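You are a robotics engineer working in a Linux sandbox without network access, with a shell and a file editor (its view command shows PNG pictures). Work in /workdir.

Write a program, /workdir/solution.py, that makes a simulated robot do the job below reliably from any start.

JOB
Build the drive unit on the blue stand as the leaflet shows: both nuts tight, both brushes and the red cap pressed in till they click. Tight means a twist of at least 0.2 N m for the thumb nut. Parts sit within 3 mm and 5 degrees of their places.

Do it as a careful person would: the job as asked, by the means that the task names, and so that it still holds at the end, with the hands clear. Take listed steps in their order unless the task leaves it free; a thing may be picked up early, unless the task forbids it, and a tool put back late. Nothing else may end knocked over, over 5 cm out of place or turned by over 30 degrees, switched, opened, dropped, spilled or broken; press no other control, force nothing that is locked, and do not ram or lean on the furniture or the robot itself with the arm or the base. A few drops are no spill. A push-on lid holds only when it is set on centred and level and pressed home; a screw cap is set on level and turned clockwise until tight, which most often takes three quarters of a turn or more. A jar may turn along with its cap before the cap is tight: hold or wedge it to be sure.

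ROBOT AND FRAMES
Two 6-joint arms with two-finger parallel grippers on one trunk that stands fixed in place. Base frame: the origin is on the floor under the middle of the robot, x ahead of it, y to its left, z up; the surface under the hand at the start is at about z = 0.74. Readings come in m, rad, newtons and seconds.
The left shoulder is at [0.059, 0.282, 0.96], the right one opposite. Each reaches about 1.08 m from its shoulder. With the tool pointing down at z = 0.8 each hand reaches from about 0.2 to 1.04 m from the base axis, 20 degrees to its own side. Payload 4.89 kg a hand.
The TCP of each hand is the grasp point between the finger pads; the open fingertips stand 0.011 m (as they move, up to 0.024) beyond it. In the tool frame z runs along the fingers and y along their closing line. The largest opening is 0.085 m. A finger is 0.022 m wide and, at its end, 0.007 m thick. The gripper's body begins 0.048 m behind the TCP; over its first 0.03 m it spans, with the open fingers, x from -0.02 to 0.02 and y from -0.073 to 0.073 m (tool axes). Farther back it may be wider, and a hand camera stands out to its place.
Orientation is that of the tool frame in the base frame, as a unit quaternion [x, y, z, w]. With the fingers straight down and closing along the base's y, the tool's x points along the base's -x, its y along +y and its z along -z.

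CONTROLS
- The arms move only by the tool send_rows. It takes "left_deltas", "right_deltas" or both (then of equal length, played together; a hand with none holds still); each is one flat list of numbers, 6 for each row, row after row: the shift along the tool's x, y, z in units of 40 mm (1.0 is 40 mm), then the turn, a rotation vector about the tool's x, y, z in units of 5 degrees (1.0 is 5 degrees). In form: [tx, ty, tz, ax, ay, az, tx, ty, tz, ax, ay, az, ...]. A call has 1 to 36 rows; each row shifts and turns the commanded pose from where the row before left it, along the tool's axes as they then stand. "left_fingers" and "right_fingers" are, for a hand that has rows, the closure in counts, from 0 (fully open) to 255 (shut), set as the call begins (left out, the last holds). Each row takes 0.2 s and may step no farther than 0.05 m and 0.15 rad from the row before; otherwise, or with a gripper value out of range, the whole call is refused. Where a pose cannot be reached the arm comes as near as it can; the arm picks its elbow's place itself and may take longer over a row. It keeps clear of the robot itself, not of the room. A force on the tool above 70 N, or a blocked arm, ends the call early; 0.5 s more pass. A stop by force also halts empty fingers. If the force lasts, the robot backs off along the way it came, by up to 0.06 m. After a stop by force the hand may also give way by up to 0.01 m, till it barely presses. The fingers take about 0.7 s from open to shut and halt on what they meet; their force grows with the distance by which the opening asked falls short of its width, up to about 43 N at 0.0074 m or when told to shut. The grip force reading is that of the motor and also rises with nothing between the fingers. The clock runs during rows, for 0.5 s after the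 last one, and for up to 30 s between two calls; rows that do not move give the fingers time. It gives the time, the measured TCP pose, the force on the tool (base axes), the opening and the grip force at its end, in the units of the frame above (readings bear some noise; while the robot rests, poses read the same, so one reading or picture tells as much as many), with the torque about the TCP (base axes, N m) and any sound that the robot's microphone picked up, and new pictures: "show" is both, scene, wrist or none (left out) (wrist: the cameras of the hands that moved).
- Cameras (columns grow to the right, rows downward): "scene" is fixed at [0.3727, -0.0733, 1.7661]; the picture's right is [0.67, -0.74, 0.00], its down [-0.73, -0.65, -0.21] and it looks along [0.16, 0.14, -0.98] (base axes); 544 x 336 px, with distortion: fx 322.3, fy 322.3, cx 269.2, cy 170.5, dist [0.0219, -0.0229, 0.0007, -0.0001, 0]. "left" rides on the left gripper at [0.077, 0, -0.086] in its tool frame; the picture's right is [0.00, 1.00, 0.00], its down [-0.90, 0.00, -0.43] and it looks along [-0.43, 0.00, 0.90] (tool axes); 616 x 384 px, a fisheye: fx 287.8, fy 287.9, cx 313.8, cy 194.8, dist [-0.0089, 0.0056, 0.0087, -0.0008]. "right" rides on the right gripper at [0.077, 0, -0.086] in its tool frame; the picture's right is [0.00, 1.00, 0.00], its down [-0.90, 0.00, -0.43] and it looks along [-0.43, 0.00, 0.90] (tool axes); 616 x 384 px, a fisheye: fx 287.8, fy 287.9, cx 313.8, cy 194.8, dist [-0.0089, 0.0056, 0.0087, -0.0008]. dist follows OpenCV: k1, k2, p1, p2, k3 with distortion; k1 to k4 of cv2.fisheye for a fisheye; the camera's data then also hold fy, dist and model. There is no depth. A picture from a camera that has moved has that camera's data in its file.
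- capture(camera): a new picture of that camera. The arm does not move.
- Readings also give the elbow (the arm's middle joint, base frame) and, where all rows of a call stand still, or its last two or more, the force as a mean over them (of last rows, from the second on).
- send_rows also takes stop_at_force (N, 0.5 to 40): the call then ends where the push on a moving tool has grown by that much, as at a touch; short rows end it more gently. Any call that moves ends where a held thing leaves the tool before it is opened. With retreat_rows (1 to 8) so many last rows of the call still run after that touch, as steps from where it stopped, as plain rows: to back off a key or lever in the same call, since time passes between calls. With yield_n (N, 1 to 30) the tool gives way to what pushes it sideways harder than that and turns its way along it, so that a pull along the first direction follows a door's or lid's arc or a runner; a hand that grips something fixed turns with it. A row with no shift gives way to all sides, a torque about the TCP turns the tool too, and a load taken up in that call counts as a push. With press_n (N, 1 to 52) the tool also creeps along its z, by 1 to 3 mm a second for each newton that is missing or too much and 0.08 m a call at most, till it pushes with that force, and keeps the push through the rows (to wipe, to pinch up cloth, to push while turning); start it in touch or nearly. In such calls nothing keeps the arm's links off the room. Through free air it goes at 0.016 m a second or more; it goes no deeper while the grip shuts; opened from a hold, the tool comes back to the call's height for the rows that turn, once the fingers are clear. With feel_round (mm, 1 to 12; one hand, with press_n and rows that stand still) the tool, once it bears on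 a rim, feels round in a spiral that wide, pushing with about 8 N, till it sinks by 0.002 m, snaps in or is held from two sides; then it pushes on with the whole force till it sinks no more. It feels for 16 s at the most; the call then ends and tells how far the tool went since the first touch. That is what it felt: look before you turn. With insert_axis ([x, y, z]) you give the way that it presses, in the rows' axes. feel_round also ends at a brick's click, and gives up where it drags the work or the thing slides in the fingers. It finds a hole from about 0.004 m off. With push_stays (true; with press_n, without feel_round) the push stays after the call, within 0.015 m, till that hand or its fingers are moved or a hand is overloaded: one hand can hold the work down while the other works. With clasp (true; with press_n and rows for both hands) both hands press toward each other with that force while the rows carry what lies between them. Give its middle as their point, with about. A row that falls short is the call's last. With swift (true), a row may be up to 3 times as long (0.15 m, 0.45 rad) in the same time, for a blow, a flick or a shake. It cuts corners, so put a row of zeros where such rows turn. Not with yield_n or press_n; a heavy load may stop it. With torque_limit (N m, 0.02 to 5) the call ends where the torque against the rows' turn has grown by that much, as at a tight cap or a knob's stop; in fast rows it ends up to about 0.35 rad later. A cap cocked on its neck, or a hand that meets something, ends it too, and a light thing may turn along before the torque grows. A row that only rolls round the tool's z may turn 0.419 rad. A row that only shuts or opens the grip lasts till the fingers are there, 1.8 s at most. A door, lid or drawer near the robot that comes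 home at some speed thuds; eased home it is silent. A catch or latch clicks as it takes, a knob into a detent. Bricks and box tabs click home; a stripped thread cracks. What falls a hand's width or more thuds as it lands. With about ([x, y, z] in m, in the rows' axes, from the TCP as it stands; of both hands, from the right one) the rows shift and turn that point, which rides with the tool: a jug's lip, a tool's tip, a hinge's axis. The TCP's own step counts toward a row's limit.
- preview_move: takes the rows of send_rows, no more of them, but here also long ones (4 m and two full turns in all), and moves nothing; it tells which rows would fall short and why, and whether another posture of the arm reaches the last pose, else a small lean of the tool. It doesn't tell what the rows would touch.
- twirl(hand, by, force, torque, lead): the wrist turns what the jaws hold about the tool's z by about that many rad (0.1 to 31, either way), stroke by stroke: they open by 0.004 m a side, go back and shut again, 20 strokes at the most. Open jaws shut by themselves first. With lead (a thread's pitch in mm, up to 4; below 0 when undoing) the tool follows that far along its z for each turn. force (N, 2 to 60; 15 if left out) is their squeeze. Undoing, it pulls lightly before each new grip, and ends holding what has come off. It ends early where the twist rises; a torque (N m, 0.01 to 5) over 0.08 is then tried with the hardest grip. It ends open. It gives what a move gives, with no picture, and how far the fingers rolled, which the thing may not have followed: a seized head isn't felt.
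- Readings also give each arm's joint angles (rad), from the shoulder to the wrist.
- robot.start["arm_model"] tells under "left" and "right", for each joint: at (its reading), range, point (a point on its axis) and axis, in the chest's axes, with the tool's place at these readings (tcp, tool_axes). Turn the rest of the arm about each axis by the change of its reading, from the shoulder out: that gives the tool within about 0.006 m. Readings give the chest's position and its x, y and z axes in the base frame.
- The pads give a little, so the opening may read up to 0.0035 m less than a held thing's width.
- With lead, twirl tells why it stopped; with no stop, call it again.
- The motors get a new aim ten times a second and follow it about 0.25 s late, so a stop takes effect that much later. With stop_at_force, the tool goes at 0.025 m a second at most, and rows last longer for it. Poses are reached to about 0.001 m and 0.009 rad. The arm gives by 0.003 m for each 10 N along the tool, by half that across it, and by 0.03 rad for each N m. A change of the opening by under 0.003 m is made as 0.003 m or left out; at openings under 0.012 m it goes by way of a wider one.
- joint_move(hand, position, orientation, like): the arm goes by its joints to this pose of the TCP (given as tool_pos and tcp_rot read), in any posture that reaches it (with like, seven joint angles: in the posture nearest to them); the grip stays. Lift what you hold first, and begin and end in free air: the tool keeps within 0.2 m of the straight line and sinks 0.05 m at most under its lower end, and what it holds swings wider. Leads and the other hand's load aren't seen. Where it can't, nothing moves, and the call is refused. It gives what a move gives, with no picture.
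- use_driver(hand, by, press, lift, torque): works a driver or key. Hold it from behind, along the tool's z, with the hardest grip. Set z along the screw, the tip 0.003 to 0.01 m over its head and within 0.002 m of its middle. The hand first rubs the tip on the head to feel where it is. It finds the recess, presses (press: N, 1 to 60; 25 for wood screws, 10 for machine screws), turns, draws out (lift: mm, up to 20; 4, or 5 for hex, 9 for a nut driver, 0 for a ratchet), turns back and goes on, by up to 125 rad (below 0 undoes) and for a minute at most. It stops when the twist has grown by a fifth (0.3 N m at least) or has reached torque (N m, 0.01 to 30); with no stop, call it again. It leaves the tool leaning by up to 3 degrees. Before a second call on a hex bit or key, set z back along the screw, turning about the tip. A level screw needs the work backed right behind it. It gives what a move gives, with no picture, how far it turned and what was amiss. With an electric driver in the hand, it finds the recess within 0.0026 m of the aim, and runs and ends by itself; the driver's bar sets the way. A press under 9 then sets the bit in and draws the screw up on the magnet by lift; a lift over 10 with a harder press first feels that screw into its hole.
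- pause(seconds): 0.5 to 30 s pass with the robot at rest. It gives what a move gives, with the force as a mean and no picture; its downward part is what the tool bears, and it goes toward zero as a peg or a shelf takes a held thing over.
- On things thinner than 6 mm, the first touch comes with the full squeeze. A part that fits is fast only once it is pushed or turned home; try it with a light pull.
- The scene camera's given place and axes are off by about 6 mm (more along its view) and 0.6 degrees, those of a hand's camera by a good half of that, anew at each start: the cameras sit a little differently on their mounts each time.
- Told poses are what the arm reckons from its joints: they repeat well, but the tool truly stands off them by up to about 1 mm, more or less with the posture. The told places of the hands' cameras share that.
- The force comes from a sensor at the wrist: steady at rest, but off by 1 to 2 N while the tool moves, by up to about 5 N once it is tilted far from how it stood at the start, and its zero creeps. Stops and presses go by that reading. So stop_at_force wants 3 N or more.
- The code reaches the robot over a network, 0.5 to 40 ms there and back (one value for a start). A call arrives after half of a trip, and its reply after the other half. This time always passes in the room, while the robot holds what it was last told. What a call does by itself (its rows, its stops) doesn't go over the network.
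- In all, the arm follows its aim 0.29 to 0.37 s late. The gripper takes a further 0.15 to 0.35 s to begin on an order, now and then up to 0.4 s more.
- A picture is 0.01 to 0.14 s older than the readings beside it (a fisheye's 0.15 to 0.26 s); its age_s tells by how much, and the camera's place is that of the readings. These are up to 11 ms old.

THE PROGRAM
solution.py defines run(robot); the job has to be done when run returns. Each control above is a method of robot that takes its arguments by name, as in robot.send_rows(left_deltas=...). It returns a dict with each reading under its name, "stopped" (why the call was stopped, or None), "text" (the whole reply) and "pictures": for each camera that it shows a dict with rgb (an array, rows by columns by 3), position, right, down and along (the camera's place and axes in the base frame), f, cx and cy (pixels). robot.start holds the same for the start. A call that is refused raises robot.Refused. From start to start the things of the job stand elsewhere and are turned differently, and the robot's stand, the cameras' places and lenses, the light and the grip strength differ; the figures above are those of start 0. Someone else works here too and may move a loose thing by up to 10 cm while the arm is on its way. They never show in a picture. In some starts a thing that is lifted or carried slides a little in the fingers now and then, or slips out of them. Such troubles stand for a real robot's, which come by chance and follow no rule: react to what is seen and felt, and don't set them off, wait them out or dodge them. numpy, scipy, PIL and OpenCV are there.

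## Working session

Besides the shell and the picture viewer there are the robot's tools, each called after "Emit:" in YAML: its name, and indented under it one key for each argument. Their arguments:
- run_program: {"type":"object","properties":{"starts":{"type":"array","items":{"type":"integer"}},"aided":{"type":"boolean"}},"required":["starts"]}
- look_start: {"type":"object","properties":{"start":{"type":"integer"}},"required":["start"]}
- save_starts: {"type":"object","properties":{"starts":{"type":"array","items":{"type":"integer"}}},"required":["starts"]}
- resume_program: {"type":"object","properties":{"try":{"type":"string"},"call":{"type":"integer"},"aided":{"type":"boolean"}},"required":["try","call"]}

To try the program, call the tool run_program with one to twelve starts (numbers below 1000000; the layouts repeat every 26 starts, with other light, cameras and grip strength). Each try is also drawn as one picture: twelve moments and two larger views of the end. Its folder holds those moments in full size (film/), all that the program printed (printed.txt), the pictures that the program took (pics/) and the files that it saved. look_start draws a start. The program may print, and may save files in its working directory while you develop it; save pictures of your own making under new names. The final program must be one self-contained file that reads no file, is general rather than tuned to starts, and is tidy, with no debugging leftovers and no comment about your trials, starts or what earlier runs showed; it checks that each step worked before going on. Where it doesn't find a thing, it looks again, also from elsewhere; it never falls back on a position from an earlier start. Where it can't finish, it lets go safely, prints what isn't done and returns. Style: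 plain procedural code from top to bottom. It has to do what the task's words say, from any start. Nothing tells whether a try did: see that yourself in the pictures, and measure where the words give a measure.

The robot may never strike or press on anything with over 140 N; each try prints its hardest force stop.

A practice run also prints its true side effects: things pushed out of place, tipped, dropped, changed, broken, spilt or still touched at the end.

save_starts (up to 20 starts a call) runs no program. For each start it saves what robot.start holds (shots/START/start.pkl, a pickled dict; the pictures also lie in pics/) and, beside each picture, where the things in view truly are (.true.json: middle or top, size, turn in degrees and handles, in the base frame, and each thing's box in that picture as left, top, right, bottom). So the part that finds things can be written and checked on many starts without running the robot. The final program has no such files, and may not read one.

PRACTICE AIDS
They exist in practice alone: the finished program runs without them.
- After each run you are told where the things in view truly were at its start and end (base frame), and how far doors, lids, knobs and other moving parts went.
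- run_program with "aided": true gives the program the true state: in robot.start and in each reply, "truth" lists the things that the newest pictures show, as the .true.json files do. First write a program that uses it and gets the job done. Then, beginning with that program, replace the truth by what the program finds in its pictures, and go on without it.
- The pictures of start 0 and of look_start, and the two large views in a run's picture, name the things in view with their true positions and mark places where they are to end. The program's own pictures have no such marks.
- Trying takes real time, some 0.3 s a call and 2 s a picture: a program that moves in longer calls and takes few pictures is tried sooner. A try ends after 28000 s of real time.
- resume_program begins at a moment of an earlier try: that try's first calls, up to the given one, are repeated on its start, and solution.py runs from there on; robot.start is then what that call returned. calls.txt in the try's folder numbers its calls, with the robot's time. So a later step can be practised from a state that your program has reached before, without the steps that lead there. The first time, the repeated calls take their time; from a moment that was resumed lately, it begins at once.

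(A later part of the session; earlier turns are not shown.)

```bash
cd /workdir; ls runs | tail -5; grep -v '   pin ' runs/026_start0/printed.txt | cut -c1-220 | head -230
```

```text
025_start20
026_start0
026_start14
026_start4
026_start7
   PLAN shield left 0 5.70 [0.65 0.09 0.15] True
   closely [-0.81  0.32  0.  ] 0.73 0.70 #0
   grasp  F[-0.6 -0.1  0.3] Tz0.02 o5.7 
   inhand [-0.04  0.04  0.  ] [-0.    0.02 -0.06] -1 0.72 0.72 #1
   before [-0.   -0.55  8.63]
   advanced [ 0.07 -0.61 -0.01] F[-0.1  0.   0.3] Tz0.00 o5.7 ['stopped in row 7 ( FORCE']
   after [ 0.    0.02 -0.07] 0.68 0.75 #2
== state 96: shield (array([ 0.32,  0.13, -0.01]), 0) 435s
   PLAN bearing right 0 30 [2.11 0.   0.72] True
   closely [-0.43  0.16  1.5 ] 0.75 0.73 #5
   grasp  F[-0.2  0.2  2.1] Tz0.02 o0.0 ['stopped in row 1 (right hand): the held thing left the tool; the commanded pose is now the measured one']
Setback: the fingers missed the bearing
== state 108: bearing  480s
   PLAN bearing right 0 30 [2.11 0.07 0.72] True
   closely [ 1.08 -2.48  9.  ] 0.30 0.30 #6
   search bearing [(array([541., -94., 761.]), np.float64(0.71), 30)]
   PLAN bearing right 0 30 [2.11 0.   0.72] True
   closely [-0.14 -0.49  1.47] 0.76 0.74 #7
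   grasp  F[0.9 0.2 1.4] Tz0.01 o0.0 ['stopped in row 1 (right hand): the held thing left the tool; the commanded pose is now the measured one']
Setback: the fingers missed the bearing
== state 134: bearing  574s
   PLAN short sleeve left 30 12.70 [1.49 1.13 2.57] True
   closely [-0.12 -0.38  0.  ] 0.71 0.43 #8
   grasp  F[-0.1  1.9  0.5] Tz0.02 o12.8 
   inhand [-0.04 -0.11 -0.02] [-0. -0.  0.] -1 0.57 0.57 #9
   before [ -0.19   0.59 121.9 ]
   advanced [-0.09  0.79 -0.2 ] F[-0.5  1.9  0.9] Tz0.07 o12.8 ['stopped in row 31  FORCE']
   after [-0.18  0.02  0.18] 0.49 0.19 #11
== state 156: short sleeve (array([-0.67,  1.24, -0.5 ]), 0) 672s
   PLAN short sleeve left 30 12.70 [1.49 1.02 2.72] True
   closely [0.94 0.25 0.  ] 0.69 0.38 #14
   search short sleeve [(array([539., 509., 754.]), np.float64(0.7), 0)]
   PLAN short sleeve left 30 12.70 [1.49 1.02 2.72] True
   closely [0.19 0.1  0.  ] 0.71 0.37 #15
   search short sleeve [(array([539., 509., 754.]), np.float64(0.72), 0)]
   PLAN short sleeve left 30 12.70 [1.49 1.02 2.72] True
   closely [0.06 0.28 0.  ] 0.71 0.44 #16
   grasp  F[-1.3  0.1 -0.3] Tz0.04 o12.8 
   inhand [-0.04  0.04 -0.02] [-0.  0. -0.] -1 0.60 0.60 #17
   before [ -1.34  -0.42 121.17]
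   advanced [-0.94  0.18 -0.23] F[0.7 1.7 1.6] Tz-0.09 o12.8 ['stopped in row 31  FORCE']
   after [-0.43 -0.18 -0.03] 0.55 0.36 #19
== state 202: short sleeve (array([-0.67,  0.02, -0.51]), 0) 825s
   PLAN bearing right 0 30 [2.11 0.09 0.72] True
   closely [0.67 3.29 9.03] 0.30 0.13 #22
   search bearing [(array([535., -14., 760.]), np.float64(0.75), 0)]
   PLAN bearing right 0 30 [2.11 0.1  0.72] True
   closely [ 1.27 -0.02 -0.  ] 0.79 0.70 #23
   grasp  F[ 0.2  0.5 -0.2] Tz0.01 o29.6 
   inhand [ 0.1   0.71 -2.27] [-0.01  1.57 -0.24] -5 0.59 0.23 #24
   inhand [ 0.11  0.86 -2.12] [-0.    1.47 -0.38] -5 0.67 0.37 #25
   before [ 0.74 -0.46  9.43]
   advanced [0.94 0.04 5.53] F[0.1 1.7 2.6] Tz0.00 o29.6 
   after [ 0.09 -0.06 -0.03] 0.84 0.21 #27
== state 238: bearing (array([ 0.33,  0.13, -0.51]), 0) 927s
   PLAN field left 0 56 [0.68 0.02 0.  ] True
   closely [ 0.49 -0.54  0.  ] 0.66 0.56 #29
   grasp  F[ 0.6  0.8 -0.2] Tz0.00 o56.1 
   inhand [-0.06  0.03 -0.82] [-0.07 -0.32  0.17] -18 0.53 0.50 #30
   before [-0.35  0.55 93.51]
   advanced [-0.55  0.05 14.41] F[ 0.9  0.3 -5.7] Tz0.00 o56.1 ['stopped in row 21  FORCE']
   inhand [-0.   -0.01 -0.  ] [-0.   -0.   -0.01] -1 0.49 0.49 #31
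   before [-1.2   0.44 17.21]
   advanced [-0.5  -0.06  0.71] F[ 1.  -0.1 -4.8] Tz0.01 o56.1 ['stopped in row 9 ( FORCE']
   after [-0.17 -0.24 -0.48] 0.60 0.61 #32
== state 260: field (array([-0.67,  0.13, -0.01]), 0) 999s
   PLAN armature left -75 23.60 [3.61 0.49 2.15] True
   closely [-0.45  0.06 -0.58] 0.68 0.66 #34
   grasp  F[-0.3  0.4  0.2] Tz0.06 o23.5 
   inhand [-0.13 -0.06 -0.04] [ 0.01  0.01 -0.05] -1 0.70 0.70 #35
   inhand [ 0.   -0.09 -0.01] [-0.    0.01  0.02] -1 0.55 0.55 #38
   inhand [-0.   -0.06 -0.  ] [0. 0. 0.] -1 0.51 0.51 #39
   before [-1.35  0.65 53.7 ]
   advanced [-0.05  1.33  2.75] F[ 1.6 -1.8 -6.7] Tz0.17 o23.5 ['stopped in row 15  FORCE']
   inhand [0.14 0.08 0.88] [-0.02 -2.88  0.05] -11 0.32 0.30 #40
   before [-0.11  0.71  5.28]
   advanced [0.04 0.46 2.55] F[ 1.5 -2.6 -7.2] Tz0.19 o23.5 ['stopped in row 4 ( FORCE']
   felt [0.39 0.64 2.48] F[0.6 2.3 1.6] Tz0.20 o23.5 ['the left tool went since the first touch: [0.001, -0.0014, -0.0001]']
   after [-0.36  0.27  1.65] 0.53 0.24 #41
== state 286: armature (array([0.32, 0.13, 2.04]), 0) 1157s
   PLAN long sleeve left 0 12.90 [1.04 0.   1.54] True
   closely [0.   0.52 0.  ] 0.80 0.67 #42
   grasp  F[0.  0.8 0.2] Tz0.02 o12.8 
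   inhand [-0.03  0.01 -0.  ] [ 0.  0. -0.] -1 0.32 0.32 #43
   before [ 0.66 -0.17 64.22]
   advanced [ 0.66  0.03 59.42] F[-0.4  0.  -0.9] Tz0.00 o12.8 ['stopped in row 5 ( FORCE']
   inhand [0.3  0.13 0.  ] [ 0.06 -0.87  0.07] -9 0.36 0.29 #47
   before [ 0.63  0.31 64.11]
   advanced [ 0.21 -0.99  1.9 ] F[-0.1  0.6  0.5] Tz0.01 o12.8 ['stopped in row 17  FORCE']
   after [-0.01  0.   -0.5 ] 0.19 0.08 #50
== state 307: long sleeve (array([ 0.32, -0.75, -0.5 ]), 0) 1228s
   PLAN long sleeve left 0 12.90 [0.79 0.   1.54] True
   closely [0.41 0.69 0.99] 0.66 0.52 #54
   grasp  F[-0.1  0.1  0.1] Tz0.02 o12.8 
   inhand [ 0.09  0.14 -0.31] [ 0.15 -1.16  0.1 ] -11 0.44 0.43 #55
   before [ 0.62  0.03 64.8 ]
   advanced [ 0.32 -0.   61.  ] F[-1.   1.3 -0.1] Tz0.02 o12.8 ['stopped in row 5 ( FORCE']
   inhand [-0.3   0.14 -0.02] [0.13 0.74 0.06] -7 0.45 0.11 #57
   before [ 0.29 -0.37 62.9 ]
   advanced [ 0.49 -0.57 60.9 ] F[-0.4  0.4 -0.2] Tz0.00 o12.8 ['stopped in row 3 ( FORCE']
   felt [0.46 1.37 1.31] F[-1.4 -1.7 -0.7] Tz0.01 o12.8 ['the left tool went since the first touch: [0.0004, 0.0026, 0.0004]', 'stopped in row 3 (left hand): it sank and bears again, or is held from two sides; the comman
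   after [ 0.1   0.46 -1.36] 0.53 0.03 #58
== state 329: long sleeve (array([ 0.32,  1.02, -0.51]), 0) 1343s
   PLAN bracket right -30 56.50 [1.58 1.79 1.02] True
   closely [ 0.1   0.1  -1.44] 0.65 0.52 #60
   grasp  F[ 0.4  1.4 -0.1] Tz-0.08 o57.1 
   inhand [ 0.    0.12 -0.  ] [-0.   -0.    0.02] -1 0.43 0.43 #61
   before [ 2.42 -0.09 72.44]
   advanced [0.79 0.1  0.45] F[1.  0.9 0.4] Tz-0.09 o57.1 ['stopped in row 21  FORCE']
   after [0.02 0.22 0.54] 0.70 0.63 #63
== state 348: bracket (array([1.32, 0.14, 0.19]), 0) 1413s
   PLAN bearing right 0 30 [2.11 1.14 0.3 ] True
   closely [-0.38  2.66 -7.9 ] 0.34 0.40 #65
   search bearing [(array([541., -86., 760.]), np.float64(0.72), 26)]
   PLAN bearing right 0 30 [2.11 1.   0.3 ] True
   closely [ 1.02 -0.34  0.07] 0.62 0.47 #66
   grasp  F[0.8 1.  0.8] Tz0.09 o29.6 
   inhand [ 0.02  0.71 -2.63] [0.01 0.54 0.13] -5 0.65 0.21 #67
   inhand [-0.    0.87 -2.54] [0.01 0.09 0.12] -5 0.71 0.25 #68
   before [ 2.31 -0.13 65.49]
   advanced [0.91 0.47 5.19] F[0.3 0.8 1.5] Tz0.02 o29.6 
   after [-0.06  0.02 -2.42] 0.54 -0.35 #71
== state 383: bearing (array([0.32, 0.14, 0.49]), 0) 1535s
   PLAN washer left 0 18 [1.   0.5  0.72] True
   closely [0.49 0.4  0.51] 0.84 0.77 #75
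   grasp  F[ 0.4 -0.1 -0.3] Tz0.02 o17.6 
   inhand [-0.05  0.03 -0.23] [-0.03  2.5   0.03] -12 0.64 0.60 #76
   before [ 0.86  0.35 21.52]
   advanced [0.06 0.05 4.92] F[0.  0.5 3.6] Tz0.00 o17.6 
   after [ 0.02 -0.08  1.7 ] 0.56 0.22 #80
== state 402: washer (array([0.32, 0.25, 0.8 ]), 0) 1604s
   PLAN washer left 0 18 [1.   0.5  0.72] True
   closely [0.23 0.77 0.  ] 0.83 0.74 #84
   grasp  F[-0.2  0.4 -0.1] Tz0.02 o17.6 
   inhand [-0.03  0.07 -0.21] [ 0.    4.61 -0.07] -10 0.52 0.50 #85
   before [ 0.65  0.96 22.41]
   advanced [0.45 0.76 4.21] F[0.5 0.3 0.6] Tz0.01 o17.6 
   after [0.03 0.19 2.28] 0.33 0.06 #87
== state 420: washer (array([0.32, 1.03, 0.79]), 0) 1658s
   PLAN nut left 15 25 [1.5  0.52 0.51] True
   closely [-0.45  0.28  0.  ] 0.80 0.77 #89
   grasp  F[-0.5  1.   0.2] Tz0.06 o24.8 
   inhand [ 0.02  0.03 -0.51] [ 0.    0.62 -0.04] -12 0.70 0.67 #90
   before [ 0.27  0.05 12.64]
   advanced [ 0.27 -0.05  0.34] F[-0.1  0.5 -0.1] Tz0.05 o24.8 ['stopped in row 8 ( FORCE']
   after [-0.04 -0.15  1.44] 0.74 0.91 #93
   stroke 0 [ 0.1  -0.13  0.68] F[-0.7  0.7  2.7] Tz0.03 o24.8 
   stroke 11 [-0.   -0.03  0.08] F[-0.2  0.2 -0.3] Tz0.02 o24.8 
   stroke 22 [-0.3   0.17 -0.43] F[-2.1  1.3 -0.4] Tz-0.10 o24.4 ['stopped in row 4 (left hand): the torque grew by the amount asked; the commanded pose is now the measured one']
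   twirl 0.36 F[ 0.2  0.8 -0.2] Tz0.01 o37.2 ['fingers rolled: 0.611', 'strokes: 2', 'stopped: the twist at the wrist rose to the torque asked for']
== state 489: nut (array([0.32, 0.25, 0.46]), 0) 2294s
   PLAN nut left 0 25 [1. 0. 0.] True
   closely [-0.06 -0.02  0.  ] 0.77 0.73 #96
   grasp  F[ 0.7  0.7 -0.3] Tz0.01 o24.8 
   inhand [ 0.02  0.18 -0.62] [-0.02 -1.75 -0.1 ] -11 0.77 0.67 #97
   before [ 0.34 -0.87 12.31]
   advanced [-0.16 -0.42  0.21] F[-0.2  1.9  0.1] Tz0.02 o24.8 ['stopped in row 8 ( FORCE']
   after [-0.05 -0.14 -0.37] 0.74 0.91 #99
   stroke 0 [ 0.1  -0.96  0.58] F[-1.1 -1.3  0. ] Tz0.04 o24.8 
   stroke 11 [-0.   -0.86 -0.13] F[-0.4  0.4  0. ] Tz0.03 o24.8 
   stroke 18 [-0.    0.04  0.48] F[ 0.4 -0.2 -0.1] Tz-0.08 o24.4 ['stopped in row 6 (left hand): the torque grew by the amount asked; the commanded pose is now the measured one']
   twirl 0.36 F[ 0.4  0.4 -0.1] Tz0.00 o37.6 ['fingers rolled: 1.501', 'strokes: 2']
   twirl 0.25 F[ 0.   0.5 -0.2] Tz0.01 o37.2 ['fingers rolled: 1.501', 'strokes: 2']
   stroke 20 [-0.4   0.14  1.02] F[-0.3 -0.5  0.8] Tz-0.17 o24.4 ['stopped in row 4 (left hand): the torque grew by the amount asked; the commanded pose is now the measured one']
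   twirl 0.36 F[0.3 0.3 0. ] Tz0.00 o37.2 ['fingers rolled: 0.611', 'strokes: 2', 'stopped: the twist at the wrist rose to the torque asked for']
== state 559: nut (array([78.32,  0.03, -0.1 ]), 0) 3012s
   PLAN brush right 90 13.70 [2.17 0.14 0.65] True
   closely [1.16 2.93 0.  ] 0.36 0.31 #100
   search brush [(array([475., -34., 756.]), np.float64(0.78), 90)]
   PLAN brush right 90 13.70 [2.17 0.13 0.65] True
   closely [0.98 0.2  1.17] 0.76 0.70 #101
   grasp  F[0.8 0.8 0.1] Tz0.01 o14.1 
   inhand [ 0.    0.44 -0.34] [-0.04 -1.14 -1.3 ] -11 0.38 0.36 #102
   before [  0.43 -22.08   0.5 ]
   advanced [  0.33 -21.08   0.9 ] F[ 1.   0.7 -0.1] Tz-0.01 o14.1 ['stopped in row 3 ( FORCE']
   wiggled [  0.33 -14.08   0.1 ] F[ 1.1  0.5 -0.1] Tz-0.02 o14.1 ['stopped in row 3 ( FORCE']
   inhand [-0.02  0.14 -0.  ] [ 0.    0.   -0.02] -1 0.47 0.47 #103
   before [  1.04 -21.99   0.15]
   advanced [  0.34 -13.69   0.15] F[ 0.8 -0.7  0.8] Tz0.00 o14.1 ['stopped in row 6 ( FORCE']
   wiggled [ 0.44 -4.99  0.55] F[ 1.3 -0.5  0.2] Tz0.03 o14.1 ['stopped in row 5 ( FORCE']
   after [-0.06 -0.01  0.23] 0.44 0.35 #104
== state 602: brush  3235s
   PLAN brush right -90 13.70 [2.61 0.14 0.65] True
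   closely [2.67 0.87 0.  ] 0.31 0.27 #105
   search brush [(array([ 484., -107.,  756.]), np.float64(0.77), 90)]
   PLAN brush right -90 13.70 [2.61 0.13 0.65] True
   closely [ 1.33 -0.64  0.  ] 0.74 0.71 #106
   grasp  F[1.4 1.  0.3] Tz0.01 o14.1 
   inhand [-0.05  0.46  0.  ] [0.   0.   0.09] -1 0.67 0.67 #107
   before [ 1.09 21.28  0.19]
   advanced [-0.47  2.44  0.13] F[ 1.6  3.9 -0.5] Tz0.02 o14.1 
   after [0. 0. 0.] 0.00 0.00 #111
== state 632: brush  3365s
   press 6.80 [-0.1 -0.2] 14.67 [0.51 0.13] F[0.  4.  0.8] Tz-0.01 o0.0 
   press 5.60 [-0.5 -0.4] 12.17 [0.41 0.23] F[0.1 3.6 0.1] Tz-0.01 o0.0 
   press 4.40 [-0.5 -0.6] 9.07 [0.41 0.33] F[0.2 3.6 0.5] Tz-0.03 o0.0 
   press 3.20 [0.9 0.5] 7.67 [0.31 0.33] F[0.1 5.  0.5] Tz-0.03 o0.0 
   press 2.00 [3.4 3.5] 7.27 [0.41 0.53] F[0.5 7.5 0.9] Tz-0.06 o0.0 
   press 0.80 [6.  7.4] 6.87 [0.11 0.63] F[-0.9 10.1  2. ] Tz-0.08 o0.0 
   press -0.40 [8.  9.9] 6.47 [0.01 0.33] F[-0.8 12.1  2.3] Tz-0.04 o0.0 
   press -1.60 [11.3  12.91] 5.37 [0.31 0.63] F[ 0.  15.4  1.8] Tz-0.05 o0.0 ['heard: snap']
   press -2.80 [12.59 14.7 ] 4.37 [0.71 0.83] F[-1.7 16.7  3.3] Tz-0.05 o0.0 ['heard: snap']
   press -4.00 [16.5  19.41] 4.17 [0.81 0.83] F[-0.1 20.6  1.8] Tz-0.10 o0.0 
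   press -5.20 [19.29 21.61] 4.17 [0.71 0.93] F[-3.3 23.4  4.6] Tz-0.12 o0.0 
   press -6.40 [22.79 24.11] 4.07 [0.81 0.93] F[-3.9 26.9  4.4] Tz-0.15 o0.0 
   press -7.60 [27.09 28.41] 3.87 [0.91 0.93] F[-3.8 31.2  3.9] Tz-0.14 o0.0 
   press -8.80 [29.1  32.82] 3.77 [0.91 0.93] F[-1.5 33.2  3.4] Tz-0.10 o0.0 
Setback: the brushes did not click home
   press 6.80 [ 0.2 -0. ] 14.57 [0.21 0.33] F[-0.1  3.9  0.6] Tz0.00 o0.0 
   press 5.60 [-0.  -0.2] 11.57 [0.61 0.23] F[-0.2  3.7  0.6] Tz0.01 o0.0 
   press 4.40 [ 0.1 -0. ] 8.57 [0.41 0.03] F[0.  3.8 0.1] Tz-0.02 o0.0 
   press 3.20 [ 0.3 -0.2] 6.67 [0.41 0.03] F[-0.2  4.   0.8] Tz0.01 o0.0 
   press 2.00 [0.1 1.5] 5.77 [0.41 0.33] F[0.1 3.8 0.6] Tz-0.03 o0.0 
   press 0.80 [4.  4.2] 5.17 [0.21 0.33] F[0.6 7.7 0.6] Tz-0.05 o0.0 
   press -0.40 [7.8 8.8] 4.67 [0.31 0.43] F[ 0.  11.5  0.9] Tz-0.02 o0.0 
   press -1.60 [12.6  13.71] 4.47 [0.31 0.33] F[-0.6 16.3  2.5] Tz-0.03 o0.0 
   press -2.80 [12.4 15.4] 4.47 [0.31 0.43] F[-0.4 16.1  2.7] Tz-0.07 o0.0 
   press -4.00 [16.5  18.01] 4.27 [0.31 0.33] F[-0.5 20.2  2.6] Tz-0.06 o0.0 
   press -5.20 [20.7  22.61] 4.07 [0.41 0.33] F[-0.7 24.4  2.3] Tz-0.05 o0.0 
   press -6.40 [24.9  27.01] 3.97 [0.41 0.33] F[-1.3 28.6  4.4] Tz-0.05 o0.0 
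   press -7.60 [27.29 29.21] 3.97 [0.41 0.43] F[-3.7 31.   4.6] Tz-0.11 o0.0 
   press -8.80 [31.59 33.31] 3.87 [0.51 0.43] F[-3.6 35.3  4.1] Tz-0.14 o0.0 
Setback: the brushes did not click home
   press 6.80 [-0.1 -0.2] 13.87 [0.21 0.43] F[-0.5  3.7  0.8] Tz0.03 o0.0 
   press 5.60 [0.1 0.1] 11.07 [0.01 0.43] F[-0.2  3.9  0.6] Tz0.01 o0.0 
   press 4.40 [ 0.2 -0.4] 8.67 [0.01 0.63] F[0.  4.  0.9] Tz-0.01 o0.0 
   press 3.20 [-0.5 -0.4] 6.67 [0.11 0.43] F[-0.1  3.3  0.6] Tz-0.01 o0.0 
   press 2.00 [2.1 2. ] 5.17 [-0.09  0.43] F[-1.3  5.9  0.6] Tz-0.04 o0.0 
   press 0.80 [4.2 4.1] 4.97 [0.01 0.53] F[-0.1  8.   0.9] Tz-0.02 o0.0 
   press -0.40 [8.1  8.31] 4.77 [0.11 0.43] F[ 0.2 11.9  0.6] Tz-0.02 o0.0 
```

View /workdir/runs/026_start0/film.png

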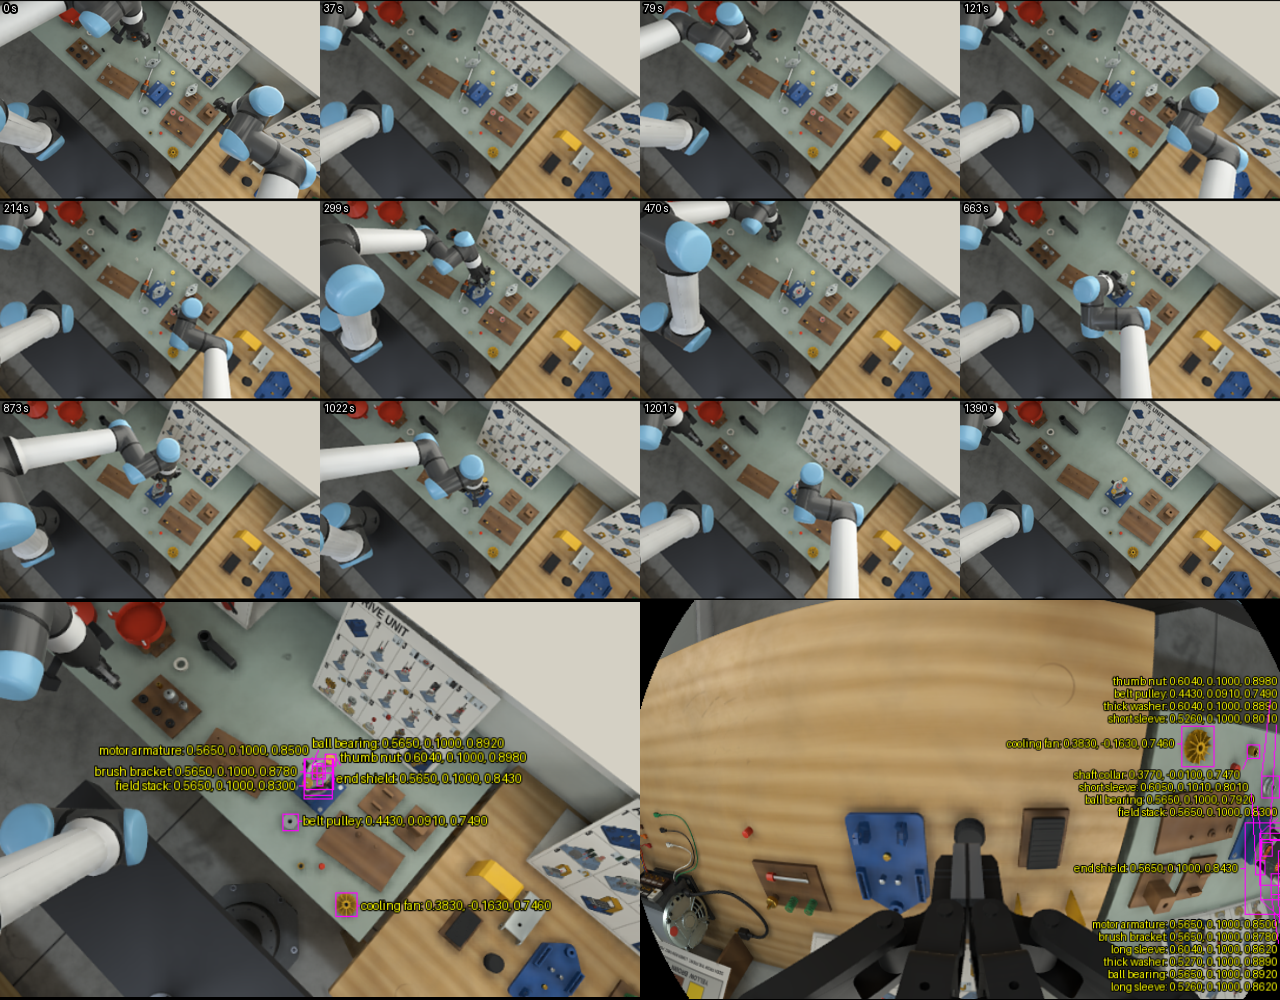

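```bash
cd /workdir
for s in 0; do grep '^== state' runs/026_start$s/printed.txt | while read a b n rest; do n=${n%:}; echo "$n $(sed -n "${n}p" runs/026_start$s/calls.txt | cut -c1-40) | ${rest##* }"; done; done; sed -n 440,452p runs/026_start0/calls.txt | cut -c1-160; grep -v '   pin ' runs/026_start4/printed.txt | cut -c1-200 | head -75
```

```text
96 96 186.8 s pause | 435s
108 108 211.6 s pause | 480s
134 134 254.6 s pause | 574s
156 156 302.3 s pause | 672s
202 202 386.9 s pause | 825s
238 238 452.9 s pause | 927s
260 260 494.4 s pause | 999s
286 286 553.1 s pause | 1157s
307 307 588.6 s pause | 1228s
329 329 631.5 s pause | 1343s
348 348 671.7 s pause | 1413s
383 383 740.7 s pause | 1535s
402 402 774.6 s pause | 1604s
420 420 801.9 s pause | 1658s
489 489 960.8 s pause | 2294s
559 559 1138.8 s pause | 3012s
602 602 1221.4 s pause | 3235s
632 632 1279.5 s pause | 3365s
440 836.5 s send_rows
441 839.0 s send_rows
442 841.2 s send_rows
443 843.5 s send_rows
444 845.5 s send_rows
445 848.0 s send_rows
446 850.2 s send_rows
447 852.5 s send_rows
448 854.7 s send_rows
449 857.1 s send_rows
450 859.4 s send_rows
451 861.6 s send_rows
452 863.9 s send_rows
   PLAN shield left 0 5.70 [0.65 0.08 0.15] True
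   closely [ 0.97  0.61 -0.  ] 0.80 0.74 #0
   grasp  F[ 1.  -0.1  1. ] Tz-0.02 o5.5 
   inhand [-0.09  0.59  0.04] [-0.05 -0.02 -0.05] -1 0.72 0.72 #1
   before [1.12 0.57 8.95]
   advanced [0.95 0.1  0.11] F[-0.5 -0.1  0.9] Tz0.02 o5.5 ['stopped in row 7 ( FORCE']
   after [-0.06 -0.34  0.09] 0.73 0.75 #2
== state 96: shield (array([ 0.34,  0.02, -0.  ]), 0) 445s
   PLAN bearing right 0 30 [2.11 0.   0.72] True
   closely [0.42 0.24 0.  ] 0.79 0.72 #5
   grasp  F[-0.3  0.6  1.3] Tz0.01 o30.0 
   inhand [-0.14  0.31 -0.65] [ 0.01 -1.44 -0.01] -12 0.69 0.64 #6
   before [ 1.24 -0.52  8.25]
   advanced [-0.05  0.13  4.25] F[-0.8 -1.5  2.5] Tz0.01 o30.0 
   after [-0.12 -0.2   0.11] 0.74 0.12 #8
== state 117: bearing (array([ 0.35,  0.02, -0.5 ]), 0) 531s
   PLAN short sleeve left 75 12.70 [2.24 0.65 4.5 ] True
   closely [ 0.95 -0.11  0.  ] 0.87 0.82 #10
   grasp  F[-0.7 -1.3 -0.6] Tz0.02 o12.7 
   inhand [-0.14  0.16  0.03] [-0.03  2.18  0.11] -12 0.69 0.63 #11
   before [  0.43   1.09 120.98]
   advanced [-0.07  0.29  0.78] F[ 0.2 -0.7  2.5] Tz-0.11 o12.7 ['stopped in row 30  FORCE']
   after [-0.01  0.    0.1 ] 0.29 0.11 #14
== state 136: short sleeve (array([ 0.35,  0.9 , -0.5 ]), 0) 630s
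   PLAN short sleeve left -30 12.70 [1.49 1.09 2.53] True
   closely [ 0.66  0.44 -0.  ] 0.89 0.79 #17
   grasp  F[-0.6 -2.  -1.5] Tz0.10 o12.7 
   inhand [ 0.    0.06 -0.  ] [ 0. -0. -0.] -1 0.62 0.62 #18
   before [ -1.15  -0.52 121.29]
   advanced [-0.35  0.18  0.29] F[ 0.1 -2.6 -1.4] Tz0.08 o12.7 ['stopped in row 31  FORCE']
   after [ 0.12  0.02 -0.45] 0.79 0.79 #19
== state 154: short sleeve (array([ 0.35,  0.13, -0.51]), 0) 718s
   PLAN field left 0 56 [0.68 0.   0.  ] True
   closely [0.   0.14 0.  ] 0.73 0.63 #20
   grasp  F[-0.5  1.4  1.2] Tz-0.01 o56.0 
   inhand [ 0.    0.52 -0.  ] [ 0.01 -0.    0.1 ] -1 0.57 0.57 #21
   before [ 0.02 -0.5  93.9 ]
   advanced [ 0.82  0.   -0.1 ] F[-0.7  0.6 -1.7] Tz0.01 o56.0 ['stopped in row 24  FORCE']
   after [ 0.23 -0.1   1.22] 0.67 0.64 #22
== state 172: field (array([ 1.34,  0.02, -0.  ]), 0) 779s
   PLAN armature right -75 10 [4.83 0.55 0.85] True
   closely [ 0.18  0.13 -0.78] 0.70 0.67 #24
   grasp  F[-1.   0.2  0.9] Tz0.04 o9.7 
   inhand [-43.17   0.46  32.16] [  0.17 -75.51   1.04] -6 0.41 0.14 #25
   inhand [-44.1    1.01  32.16] [  0.38 -76.71   2.34] -6 0.32 0.14 #26
   inhand [ 6.12 -0.19  0.08] [ 0.15  7.65 -0.42] -10 0.33 0.20 #27
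   inhand [ 6.56 -0.12 -0.03] [ 0.07  8.4  -0.04] -8 0.38 0.23 #28
   inhand [ 6.46 -0.34 -1.42] [ 0.22  8.65 -0.62] -8 0.37 0.30 #30
   inhand [ 6.09 -0.42 -0.73] [ 0.17  7.66 -0.5 ] -10 0.43 0.31 #31
   inhand [ 3.35 -0.17  2.28] [ 0.14  3.39 -0.31] -4 0.44 0.42 #33
   inhand [ 5.22 -0.09 -1.49] [-0.09  6.77 -0.03] -10 0.49 0.43 #34
   inhand [ 3.8  -0.47 -1.28] [ 0.16  4.94 -0.82] -10 0.46 0.41 #36
   inhand [ 3.72 -0.5  -0.97] [ 0.19  4.52 -0.76] -10 0.50 0.46 #37
Setback: the armature sits badly in the fingers
== state 208: armature  870s
   inhand [-8.39  0.04  3.1 ] [ -0.03 -11.65   0.02] -9 0.48 0.38 #39
   inhand [-7.71 -0.21  3.05] [  0.01 -11.73  -0.01] -9 0.50 0.38 #40
Setback: the armature sits badly in the fingers
== state 216: armature  897s
   PLAN long sleeve left 0 12.90 [0.79 0.   1.51] True
Setback: the right arm was stopped: stopped in row 33 (right hand): the held thing left the tool; the commanded pose is now the measured one
== state 222: long sleeve  917s
   search armature []
   PLAN long sleeve left 0 12.90 [0.79 0.   1.51] True
   closely [ 0.02  0.47 -0.  ] 0.77 0.58 #41
   grasp  F[0.5 0.4 0.4] Tz0.00 o12.7 
   inhand [-0.01  0.02 -0.  ] [0. 0. 0.] -1 0.26 0.26 #42
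   before [ 1.15  0.72 64.1 ]
   advanced [0.35 0.32 0.1 ] F[-0.4  0.6  0.6] Tz0.02 o12.7 ['stopped in row 18  FORCE']
   after [0.1  0.43 0.82] 0.69 0.44 #45
== state 253: long sleeve (array([ 1.34,  0.91, -0.5 ]), 0) 998s
   PLAN long sleeve left 0 12.90 [0.79 0.   1.51] True
   closely [ 0.1  0.3 -0. ] 0.79 0.60 #48
   grasp  F[-0.2  0.3  0.3] Tz-0.01 o12.7 
   inhand [-0.01  0.06 -0.  ] [0. 0. 0.] -1 0.28 0.28 #49
```

```bash
cd /workdir; grep -v '   pin \|  press' runs/026_start14/printed.txt | cut -c1-170 ; cat vv.py
```

```text
   PLAN bracket right 0 56.50 [1.   0.05 0.02] False
   closely [-0.58  0.6   0.24] 0.73 0.74 #0
   grasp  F[0.2 0.6 0.4] Tz0.00 o57.3 
   inhand [-0.02  0.34 -0.  ] [ 0.01 -0.    0.07] -1 0.65 0.65 #1
   down [ 0.14 -0.18  0.88] F[ 0.4 -0.2  0.3] Tz0.00 o57.3 ['stopped in row 5 ( FORCE']
   PLAN armature right 90 23.60 [3.76 0.73 1.08] False
   closely [0.59 0.55 1.14] 0.66 0.64 #2
   grasp  F[-0.3  0.   0.3] Tz-0.03 o23.2 
Setback: the right arm was stopped: stopped in row 9 (right hand): the held thing left the tool; the commanded pose is now the measured one
== state 104: shield  461s
   search armature [(array([688.,  -2., 759.]), np.float64(0.69), 92)]
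   PLAN shield right 0 5.70 [0.65 0.02 0.15] True
   closely [-0.36 -0.85 -0.  ] 0.35 0.29 #3
   search shield [(array([738., -45., 803.]), np.float64(0.72), 0)]
   PLAN shield right 0 5.70 [0.65 0.02 0.15] True
   closely [-0.06  0.55  0.  ] 0.71 0.65 #4
   grasp  F[-0.1 -0.2 -0.1] Tz-0.02 o5.6 
   inhand [-0.01  0.21  0.36] [-0.32  0.    0.05] -20 0.69 0.69 #5
   before [ 0.39 -0.79  8.75]
   advanced [ 0.26 -0.42 -0.4 ] F[-0.2  0.   0.1] Tz0.00 o5.6 ['stopped in row 7 ( FORCE']
   after [ 0.29 -0.08 -0.24] 0.71 0.75 #6
== state 146: shield (array([-0.43,  0.  , -0.01]), 0) 621s
   PLAN bearing right 0 30 [2.11 0.   0.72] True
   closely [-0.06  0.59 -0.  ] 0.74 0.73 #9
   grasp  F[ 0.2 -0.3 -0.2] Tz-0.01 o29.1 
   inhand [-0.08  0.25  0.  ] [-0. -0.  0.] -1 0.76 0.76 #10
   before [ 0.74 -0.11  8.8 ]
   advanced [ 0.41 -0.04  3.6 ] F[-0.2  0.5  0.3] Tz0.00 o29.1 
   after [0.24 0.07 0.94] 0.78 0.26 #12
== state 166: bearing (array([ 0.57,  0.  , -0.51]), 0) 703s
   PLAN short sleeve left 30 12.70 [1.49 1.04 2.57] True
   closely [0.37 0.13 0.  ] 0.78 0.42 #13
   grasp  F[-0.1  1.1 -1.2] Tz0.06 o12.7 
   inhand [-0.02  0.03 -0.01] [ 0. -0.  0.] -1 0.62 0.62 #14
   before [  0.68   0.5  121.21]
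   advanced [ 0.58 -0.3   0.11] F[-1.1  0.8 -0.7] Tz0.01 o12.7 ['stopped in row 30  FORCE']
   after [ 0.16 -0.08  0.24] 0.68 0.48 #16
== state 185: short sleeve (array([ 0.57, -0.26, -0.51]), 0) 780s
   PLAN short sleeve left -30 12.70 [1.49 1.02 2.57] True
   closely [-0.24  0.06  0.  ] 0.85 0.80 #19
   grasp  F[ 1.2 -0.6  0.7] Tz0.08 o12.7 
   inhand [-0.23  0.06 -0.47] [ 0.03 -1.44 -0.04] -11 0.75 0.69 #20
   before [  1.02   0.11 121.72]
   advanced [0.47 0.12 0.7 ] F[ 1.2 -0.3  0.6] Tz0.05 o12.7 ['stopped in row 30  FORCE']
   after [ 0.05 -0.    0.47] 0.76 0.71 #21
== state 203: short sleeve (array([-0.43,  0.26, -0.51]), 0) 828s
   PLAN field left 0 56 [0.68 0.1  0.  ] True
   closely [-0.15  0.43  0.  ] 0.70 0.63 #22
   grasp  F[-2.4  0.3  2.3] Tz0.03 o56.1 
   inhand [-0.01  0.38 -0.36] [ 0.18 -0.24  0.21] -8 0.53 0.53 #23
   before [ 0.79  0.05 94.05]
   advanced [0.39 0.05 0.35] F[ 0.   0.4 -3.2] Tz0.00 o56.1 ['stopped in row 24  FORCE']
   after [ 0.02 -0.2   0.58] 0.71 0.62 #24
== state 221: field (array([-0.43,  0.  , -0.01]), 0) 876s
   PLAN armature right -75 23.60 [3.61 0.65 2.15] True
   closely [0.48 0.43 0.25] 0.71 0.70 #26
   grasp  F[-0.2 -0.6 -0.2] Tz-0.03 o23.9 
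   inhand [0.08 0.13 0.02] [-0.06 -0.01  0.23] -1 0.72 0.72 #27
   inhand [-0.    0.13  0.01] [-0.01 -0.01  0.03] -1 0.51 0.51 #29
   inhand [ 0.   -0.33 -0.  ] [ 0.   -0.01  0.  ] -1 0.51 0.51 #30
   before [ 1.51  0.45 55.09]
   advanced [0.71 0.74 1.22] F[-2.1  0.9 -3.7] Tz-0.38 o23.9 ['stopped in row 16  FORCE']
   after [-0.27  0.41  0.24] 0.48 0.06 #31
== state 244: armature (array([-0.43,  0.  ,  2.04]), 0) 950s
   PLAN long sleeve left 0 12.90 [0.79 0.   1.51] True
   closely [ 1.09  0.13 -0.  ] 0.79 0.63 #32
   grasp  F[-0.2  0.3  0.1] Tz0.00 o12.7 
   inhand [0.   0.05 0.  ] [ 0.  0. -0.] -1 0.35 0.35 #33
   before [-0.53 -0.1  63.89]
   advanced [-0.33  0.3  59.19] F[ 0.6 -0.2 -0.1] Tz-0.01 o12.7 ['stopped in row 5 ( FORCE']
   inhand [1.16 0.06 0.01] [ 0.03 -0.25 -0.04] -9 0.35 0.29 #37
   before [-1.01  1.17 64.1 ]
   advanced [-0.11 -0.03  1.6 ] F[ 0.6 -0.2  0.7] Tz0.00 o12.7 ['stopped in row 17  FORCE']
   after [0.04 0.2  0.43] 0.77 0.47 #39
== state 268: long sleeve (array([ 0.57, -0.25, -0.51]), 0) 1024s
   PLAN long sleeve right 0 12.90 [0.79 0.   1.51] True
   closely [-0.47  0.94  0.  ] 0.75 0.58 #43
   grasp  F[-0.2 -0.5  0.2] Tz0.00 o12.7 
   inhand [-0.03  0.13 -0.09] [0.09 0.21 0.04] -12 0.48 0.48 #44
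   before [-0.17  0.11 63.69]
   advanced [ 0.33  0.41 -0.11] F[ 0.2 -0.2  0.5] Tz-0.01 o12.7 ['stopped in row 17  FORCE']
   after [0.   0.08 0.13] 0.69 0.12 #46
== state 289: long sleeve (array([ 0.57,  0.26, -0.51]), 0) 1083s
   PLAN bracket right -30 56.50 [1.5  1.12 1.02] True
   closely [-1.33 -2.24  0.  ] 0.06 0.01 #48
   search bracket [(array([ 841., -275.,  756.]), np.float64(0.75), 0)]
   PLAN bracket right 30 56.50 [1.5  1.18 1.02] True
   closely [-0.47 -0.23  0.  ] 0.71 0.73 #49
   grasp  F[ 1.1 -0.4  1.5] Tz-0.10 o58.0 
   inhand [-0.04  0.1  -0.02] [ 0.01  0.   -0.01] -1 0.62 0.62 #50
   before [-0.1  -0.48 72.24]
   advanced [ 0.7  -0.08 -0.26] F[-0.3 -1.6  1.1] Tz0.00 o58.0 ['stopped in row 21  FORCE']
   after [0.2  0.07 1.57] 0.72 0.73 #52
== state 319: bracket (array([0.57, 0.01, 0.19]), 0) 1178s
   PLAN bearing right 0 30 [2.11 0.   0.3 ] True
   closely [0.13 0.86 0.  ] 0.70 0.72 #56
   grasp  F[ 0.2 -0.4 -0.2] Tz0.02 o29.1 
   inhand [-0.07  0.19 -0.27] [-0.02 -0.99  0.3 ] -12 0.61 0.61 #57
   before [-0.22  0.06 66.18]
   advanced [-0.02  0.16  5.48] F[-0.2 -0.2 -0.5] Tz0.02 o29.1 
   after [ 0.12 -0.11  1.43] 0.83 -0.03 #59
== state 337: bearing (array([0.57, 0.01, 0.49]), 0) 1239s
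   PLAN washer left 0 18 [1.   0.5  0.72] True
   closely [0.19 0.27 0.  ] 0.84 0.77 #63
   grasp  F[0.5 0.4 0.1] Tz0.01 o18.0 
   inhand [0.04 0.24 0.  ] [ 0.  0. -0.] -1 0.80 0.80 #64
   before [-0.24  0.51 21.09]
   advanced [0.4  0.41 3.99] F[0.5 0.  1.4] Tz0.01 o18.0 
   after [0.02 0.11 0.98] 0.60 0.29 #68
== state 356: washer (array([-0.43, -0.25,  0.79]), 0) 1311s
   PLAN washer left 0 18 [1.   0.5  0.72] True
   closely [ 0.04  0.32 -0.  ] 0.83 0.80 #72
   grasp  F[0.3 0.1 0.1] Tz0.01 o18.0 
   inhand [-0.03  0.2   0.  ] [ 0.  0. -0.] -1 0.50 0.50 #73
   before [ 0.26  0.52 21.6 ]
   advanced [-0.14  0.27  2.8 ] F[0.1 0.5 1.4] Tz0.00 o18.0 
   after [0.02 0.26 0.77] 0.59 0.11 #75
== state 374: washer (array([-0.43,  0.26,  0.79]), 0) 1370s
   PLAN nut left 0 25 [1. 0. 0.] True
   closely [-0.04  0.87 -0.  ] 0.88 0.81 #77
   grasp  F[ 0.3 -0.1  0.5] Tz0.01 o24.5 
   inhand [-0.11  0.26 -0.  ] [ 0.  0. -0.] -1 0.83 0.83 #78
   before [ 0.03  0.74 11.9 ]
   advanced [0.03 0.48 0.5 ] F[0.3 0.2 0.1] Tz0.01 o24.5 ['stopped in row 8 ( FORCE']
   after [ 0.03  0.36 -0.16] 0.72 0.91 #82
   stroke 0 [-0.48  0.27 -0.61] F[ 1.2  1.8 -0.2] Tz-0.02 o24.5 
   stroke 11 [-0.48  0.37 -0.12] F[-0.5  0.5  2.1] Tz0.02 o24.5 
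   stroke 22 [-0.18 -0.53  0.27] F[-0.2  0.5 -0.9] Tz-0.13 o24.5 ['stopped in row 4 (left hand): the torque grew by the amount asked; the commanded pose is now the measur
   twirl 0.36 F[ 0.3  0.  -0.5] Tz-0.01 o37.5 ['fingers rolled: 1.501', 'strokes: 2']
   twirl 0.25 F[ 0.4  0.  -0.3] Tz0.00 o37.5 ['fingers rolled: 1.501', 'strokes: 2']
   stroke 23 [-0.28 -0.23 -0.79] F[-0.3  1.4  0.4] Tz-0.07 o24.8 ['stopped in row 4 (left hand): the torque grew by the amount asked; the commanded pose is now the measur
   twirl 0.36 F[ 0.6 -0.2 -0.1] Tz-0.01 o37.5 ['fingers rolled: 1.501', 'strokes: 2']
   twirl 0.25 F[ 0.4 -0.2 -0.7] Tz0.00 o37.5 ['fingers rolled: 1.501', 'strokes: 2']
   stroke 24 [-0.28  0.37  0.11] F[-0.7  2.5 -0.6] Tz-0.10 o24.8 ['stopped in row 4 (left hand): the torque grew by the amount asked; the commanded pose is now the measur
   twirl 0.36 F[ 0.4  0.3 -0.2] Tz0.00 o38.1 ['fingers rolled: 1.501', 'strokes: 2']
   twirl 0.25 F[ 0.4 -0.1 -0.3] Tz0.02 o37.5 ['fingers rolled: 0.995', 'strokes: 2', 'stopped: the twist at the wrist rose to the torque asked for']
== state 459: nut (array([-0.43, -0.25,  0.49]), 0) 2288s
   PLAN nut left 0 25 [1. 0. 0.] True
   closely [-0.19  0.57  0.  ] 0.84 0.83 #85
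   grasp  F[0.2 0.  0.4] Tz0.01 o24.8 
   inhand [ 0.01  0.25 -0.5 ] [ 0.08 -1.11  0.02] -11 0.80 0.76 #86
   before [-0.83  1.12 12.41]
   advanced [-0.63  0.92  0.51] F[ 0.9 -0.1  0.5] Tz0.01 o24.8 ['stopped in row 8 ( FORCE']
   after [-0.   0.7 -0.7] 0.72 0.89 #89
   stroke 0 [-0.38  0.39  0.09] F[-0.1  1.4  0. ] Tz0.04 o24.8 
   stroke 11 [-0.58  0.19 -0.22] F[ 0.2 -0.1  0.2] Tz0.03 o24.8 
   stroke 21 [-0.18  0.49  0.7 ] F[ 0.  -0.5 -0.2] Tz-0.03 o24.5 ['stopped in row 6 (left hand): the torque grew by the amount asked; the commanded pose is now the measur
   twirl 0.36 F[ 0.7  0.1 -0.4] Tz0.02 o37.5 ['fingers rolled: 1.501', 'strokes: 2']
   twirl 0.25 F[ 0.1 -0.1  0.2] Tz0.02 o36.9 ['fingers rolled: 0.157', 'strokes: 2', 'stopped: the twist at the wrist rose to the torque asked for']
== state 528: nut (array([77.57,  0.27,  0.18]), 0) 2983s
   PLAN brush right 90 13.70 [2.17 0.12 0.65] True
   closely [-0.12 -0.31  0.  ] 0.77 0.67 #90
   grasp  F[ 0.2 -0.3  0.5] Tz0.04 o13.9 
   inhand [-0.03  0.2  -0.34] [ 0.07 -0.05 -0.21] -10 0.50 0.48 #91
   before [  0.   -21.3    1.08]
   advanced [-0.03 -3.16  0.54] F[-0.4 -3.8 -0.5] Tz0.02 o13.9 ['stopped in row 10  FORCE']
   after [ 0.51 -0.03  0.13] 0.52 0.35 #92
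== state 549: brush  3072s
   PLAN brush right -90 13.70 [2.61 0.12 0.65] True
   closely [ 0.24 -0.27  0.  ] 0.76 0.70 #93
   grasp  F[ 0.3 -0.3 -0.3] Tz0.02 o13.9 
   inhand [-0.01  0.24 -0.  ] [0.   0.   0.05] -1 0.73 0.73 #94
   before [ 0.41 21.59 -0.14]
   advanced [-0.19  2.25  0.25] F[-0.1  3.8  0.4] Tz0.02 o13.9 
   after [ 0.39 -0.    0.04] 0.32 -0.05 #98
== state 569: brush  3145s
Setback: the brushes did not click home
Setback: the brushes did not click home
Setback: the brushes did not click home
Not finished: could not press the brushes in. Not fitted: ['collar', 'fan', 'pulley', 'cap']
from dims import *
import sys
build_shapes();VV=load_vv(sys.argv[1]);sel=sys.argv[2:]
ims=[]
for n,(k,tag,v,p) in enumerate(VV):
    if sel and not any(s in (k,tag,str(n),k+':'+tag) for s in sel): continue
    im=draw(unpack(v),[(k,p)],size=400,margin=22);cv2.putText(im,f'{n} {k} {tag}',(3,14),0,.5,(0,255,255),1);ims.append(im)
grid(ims,'view/a.png',cols=min(4,len(ims)) if len(ims)!=6 else 3)
```

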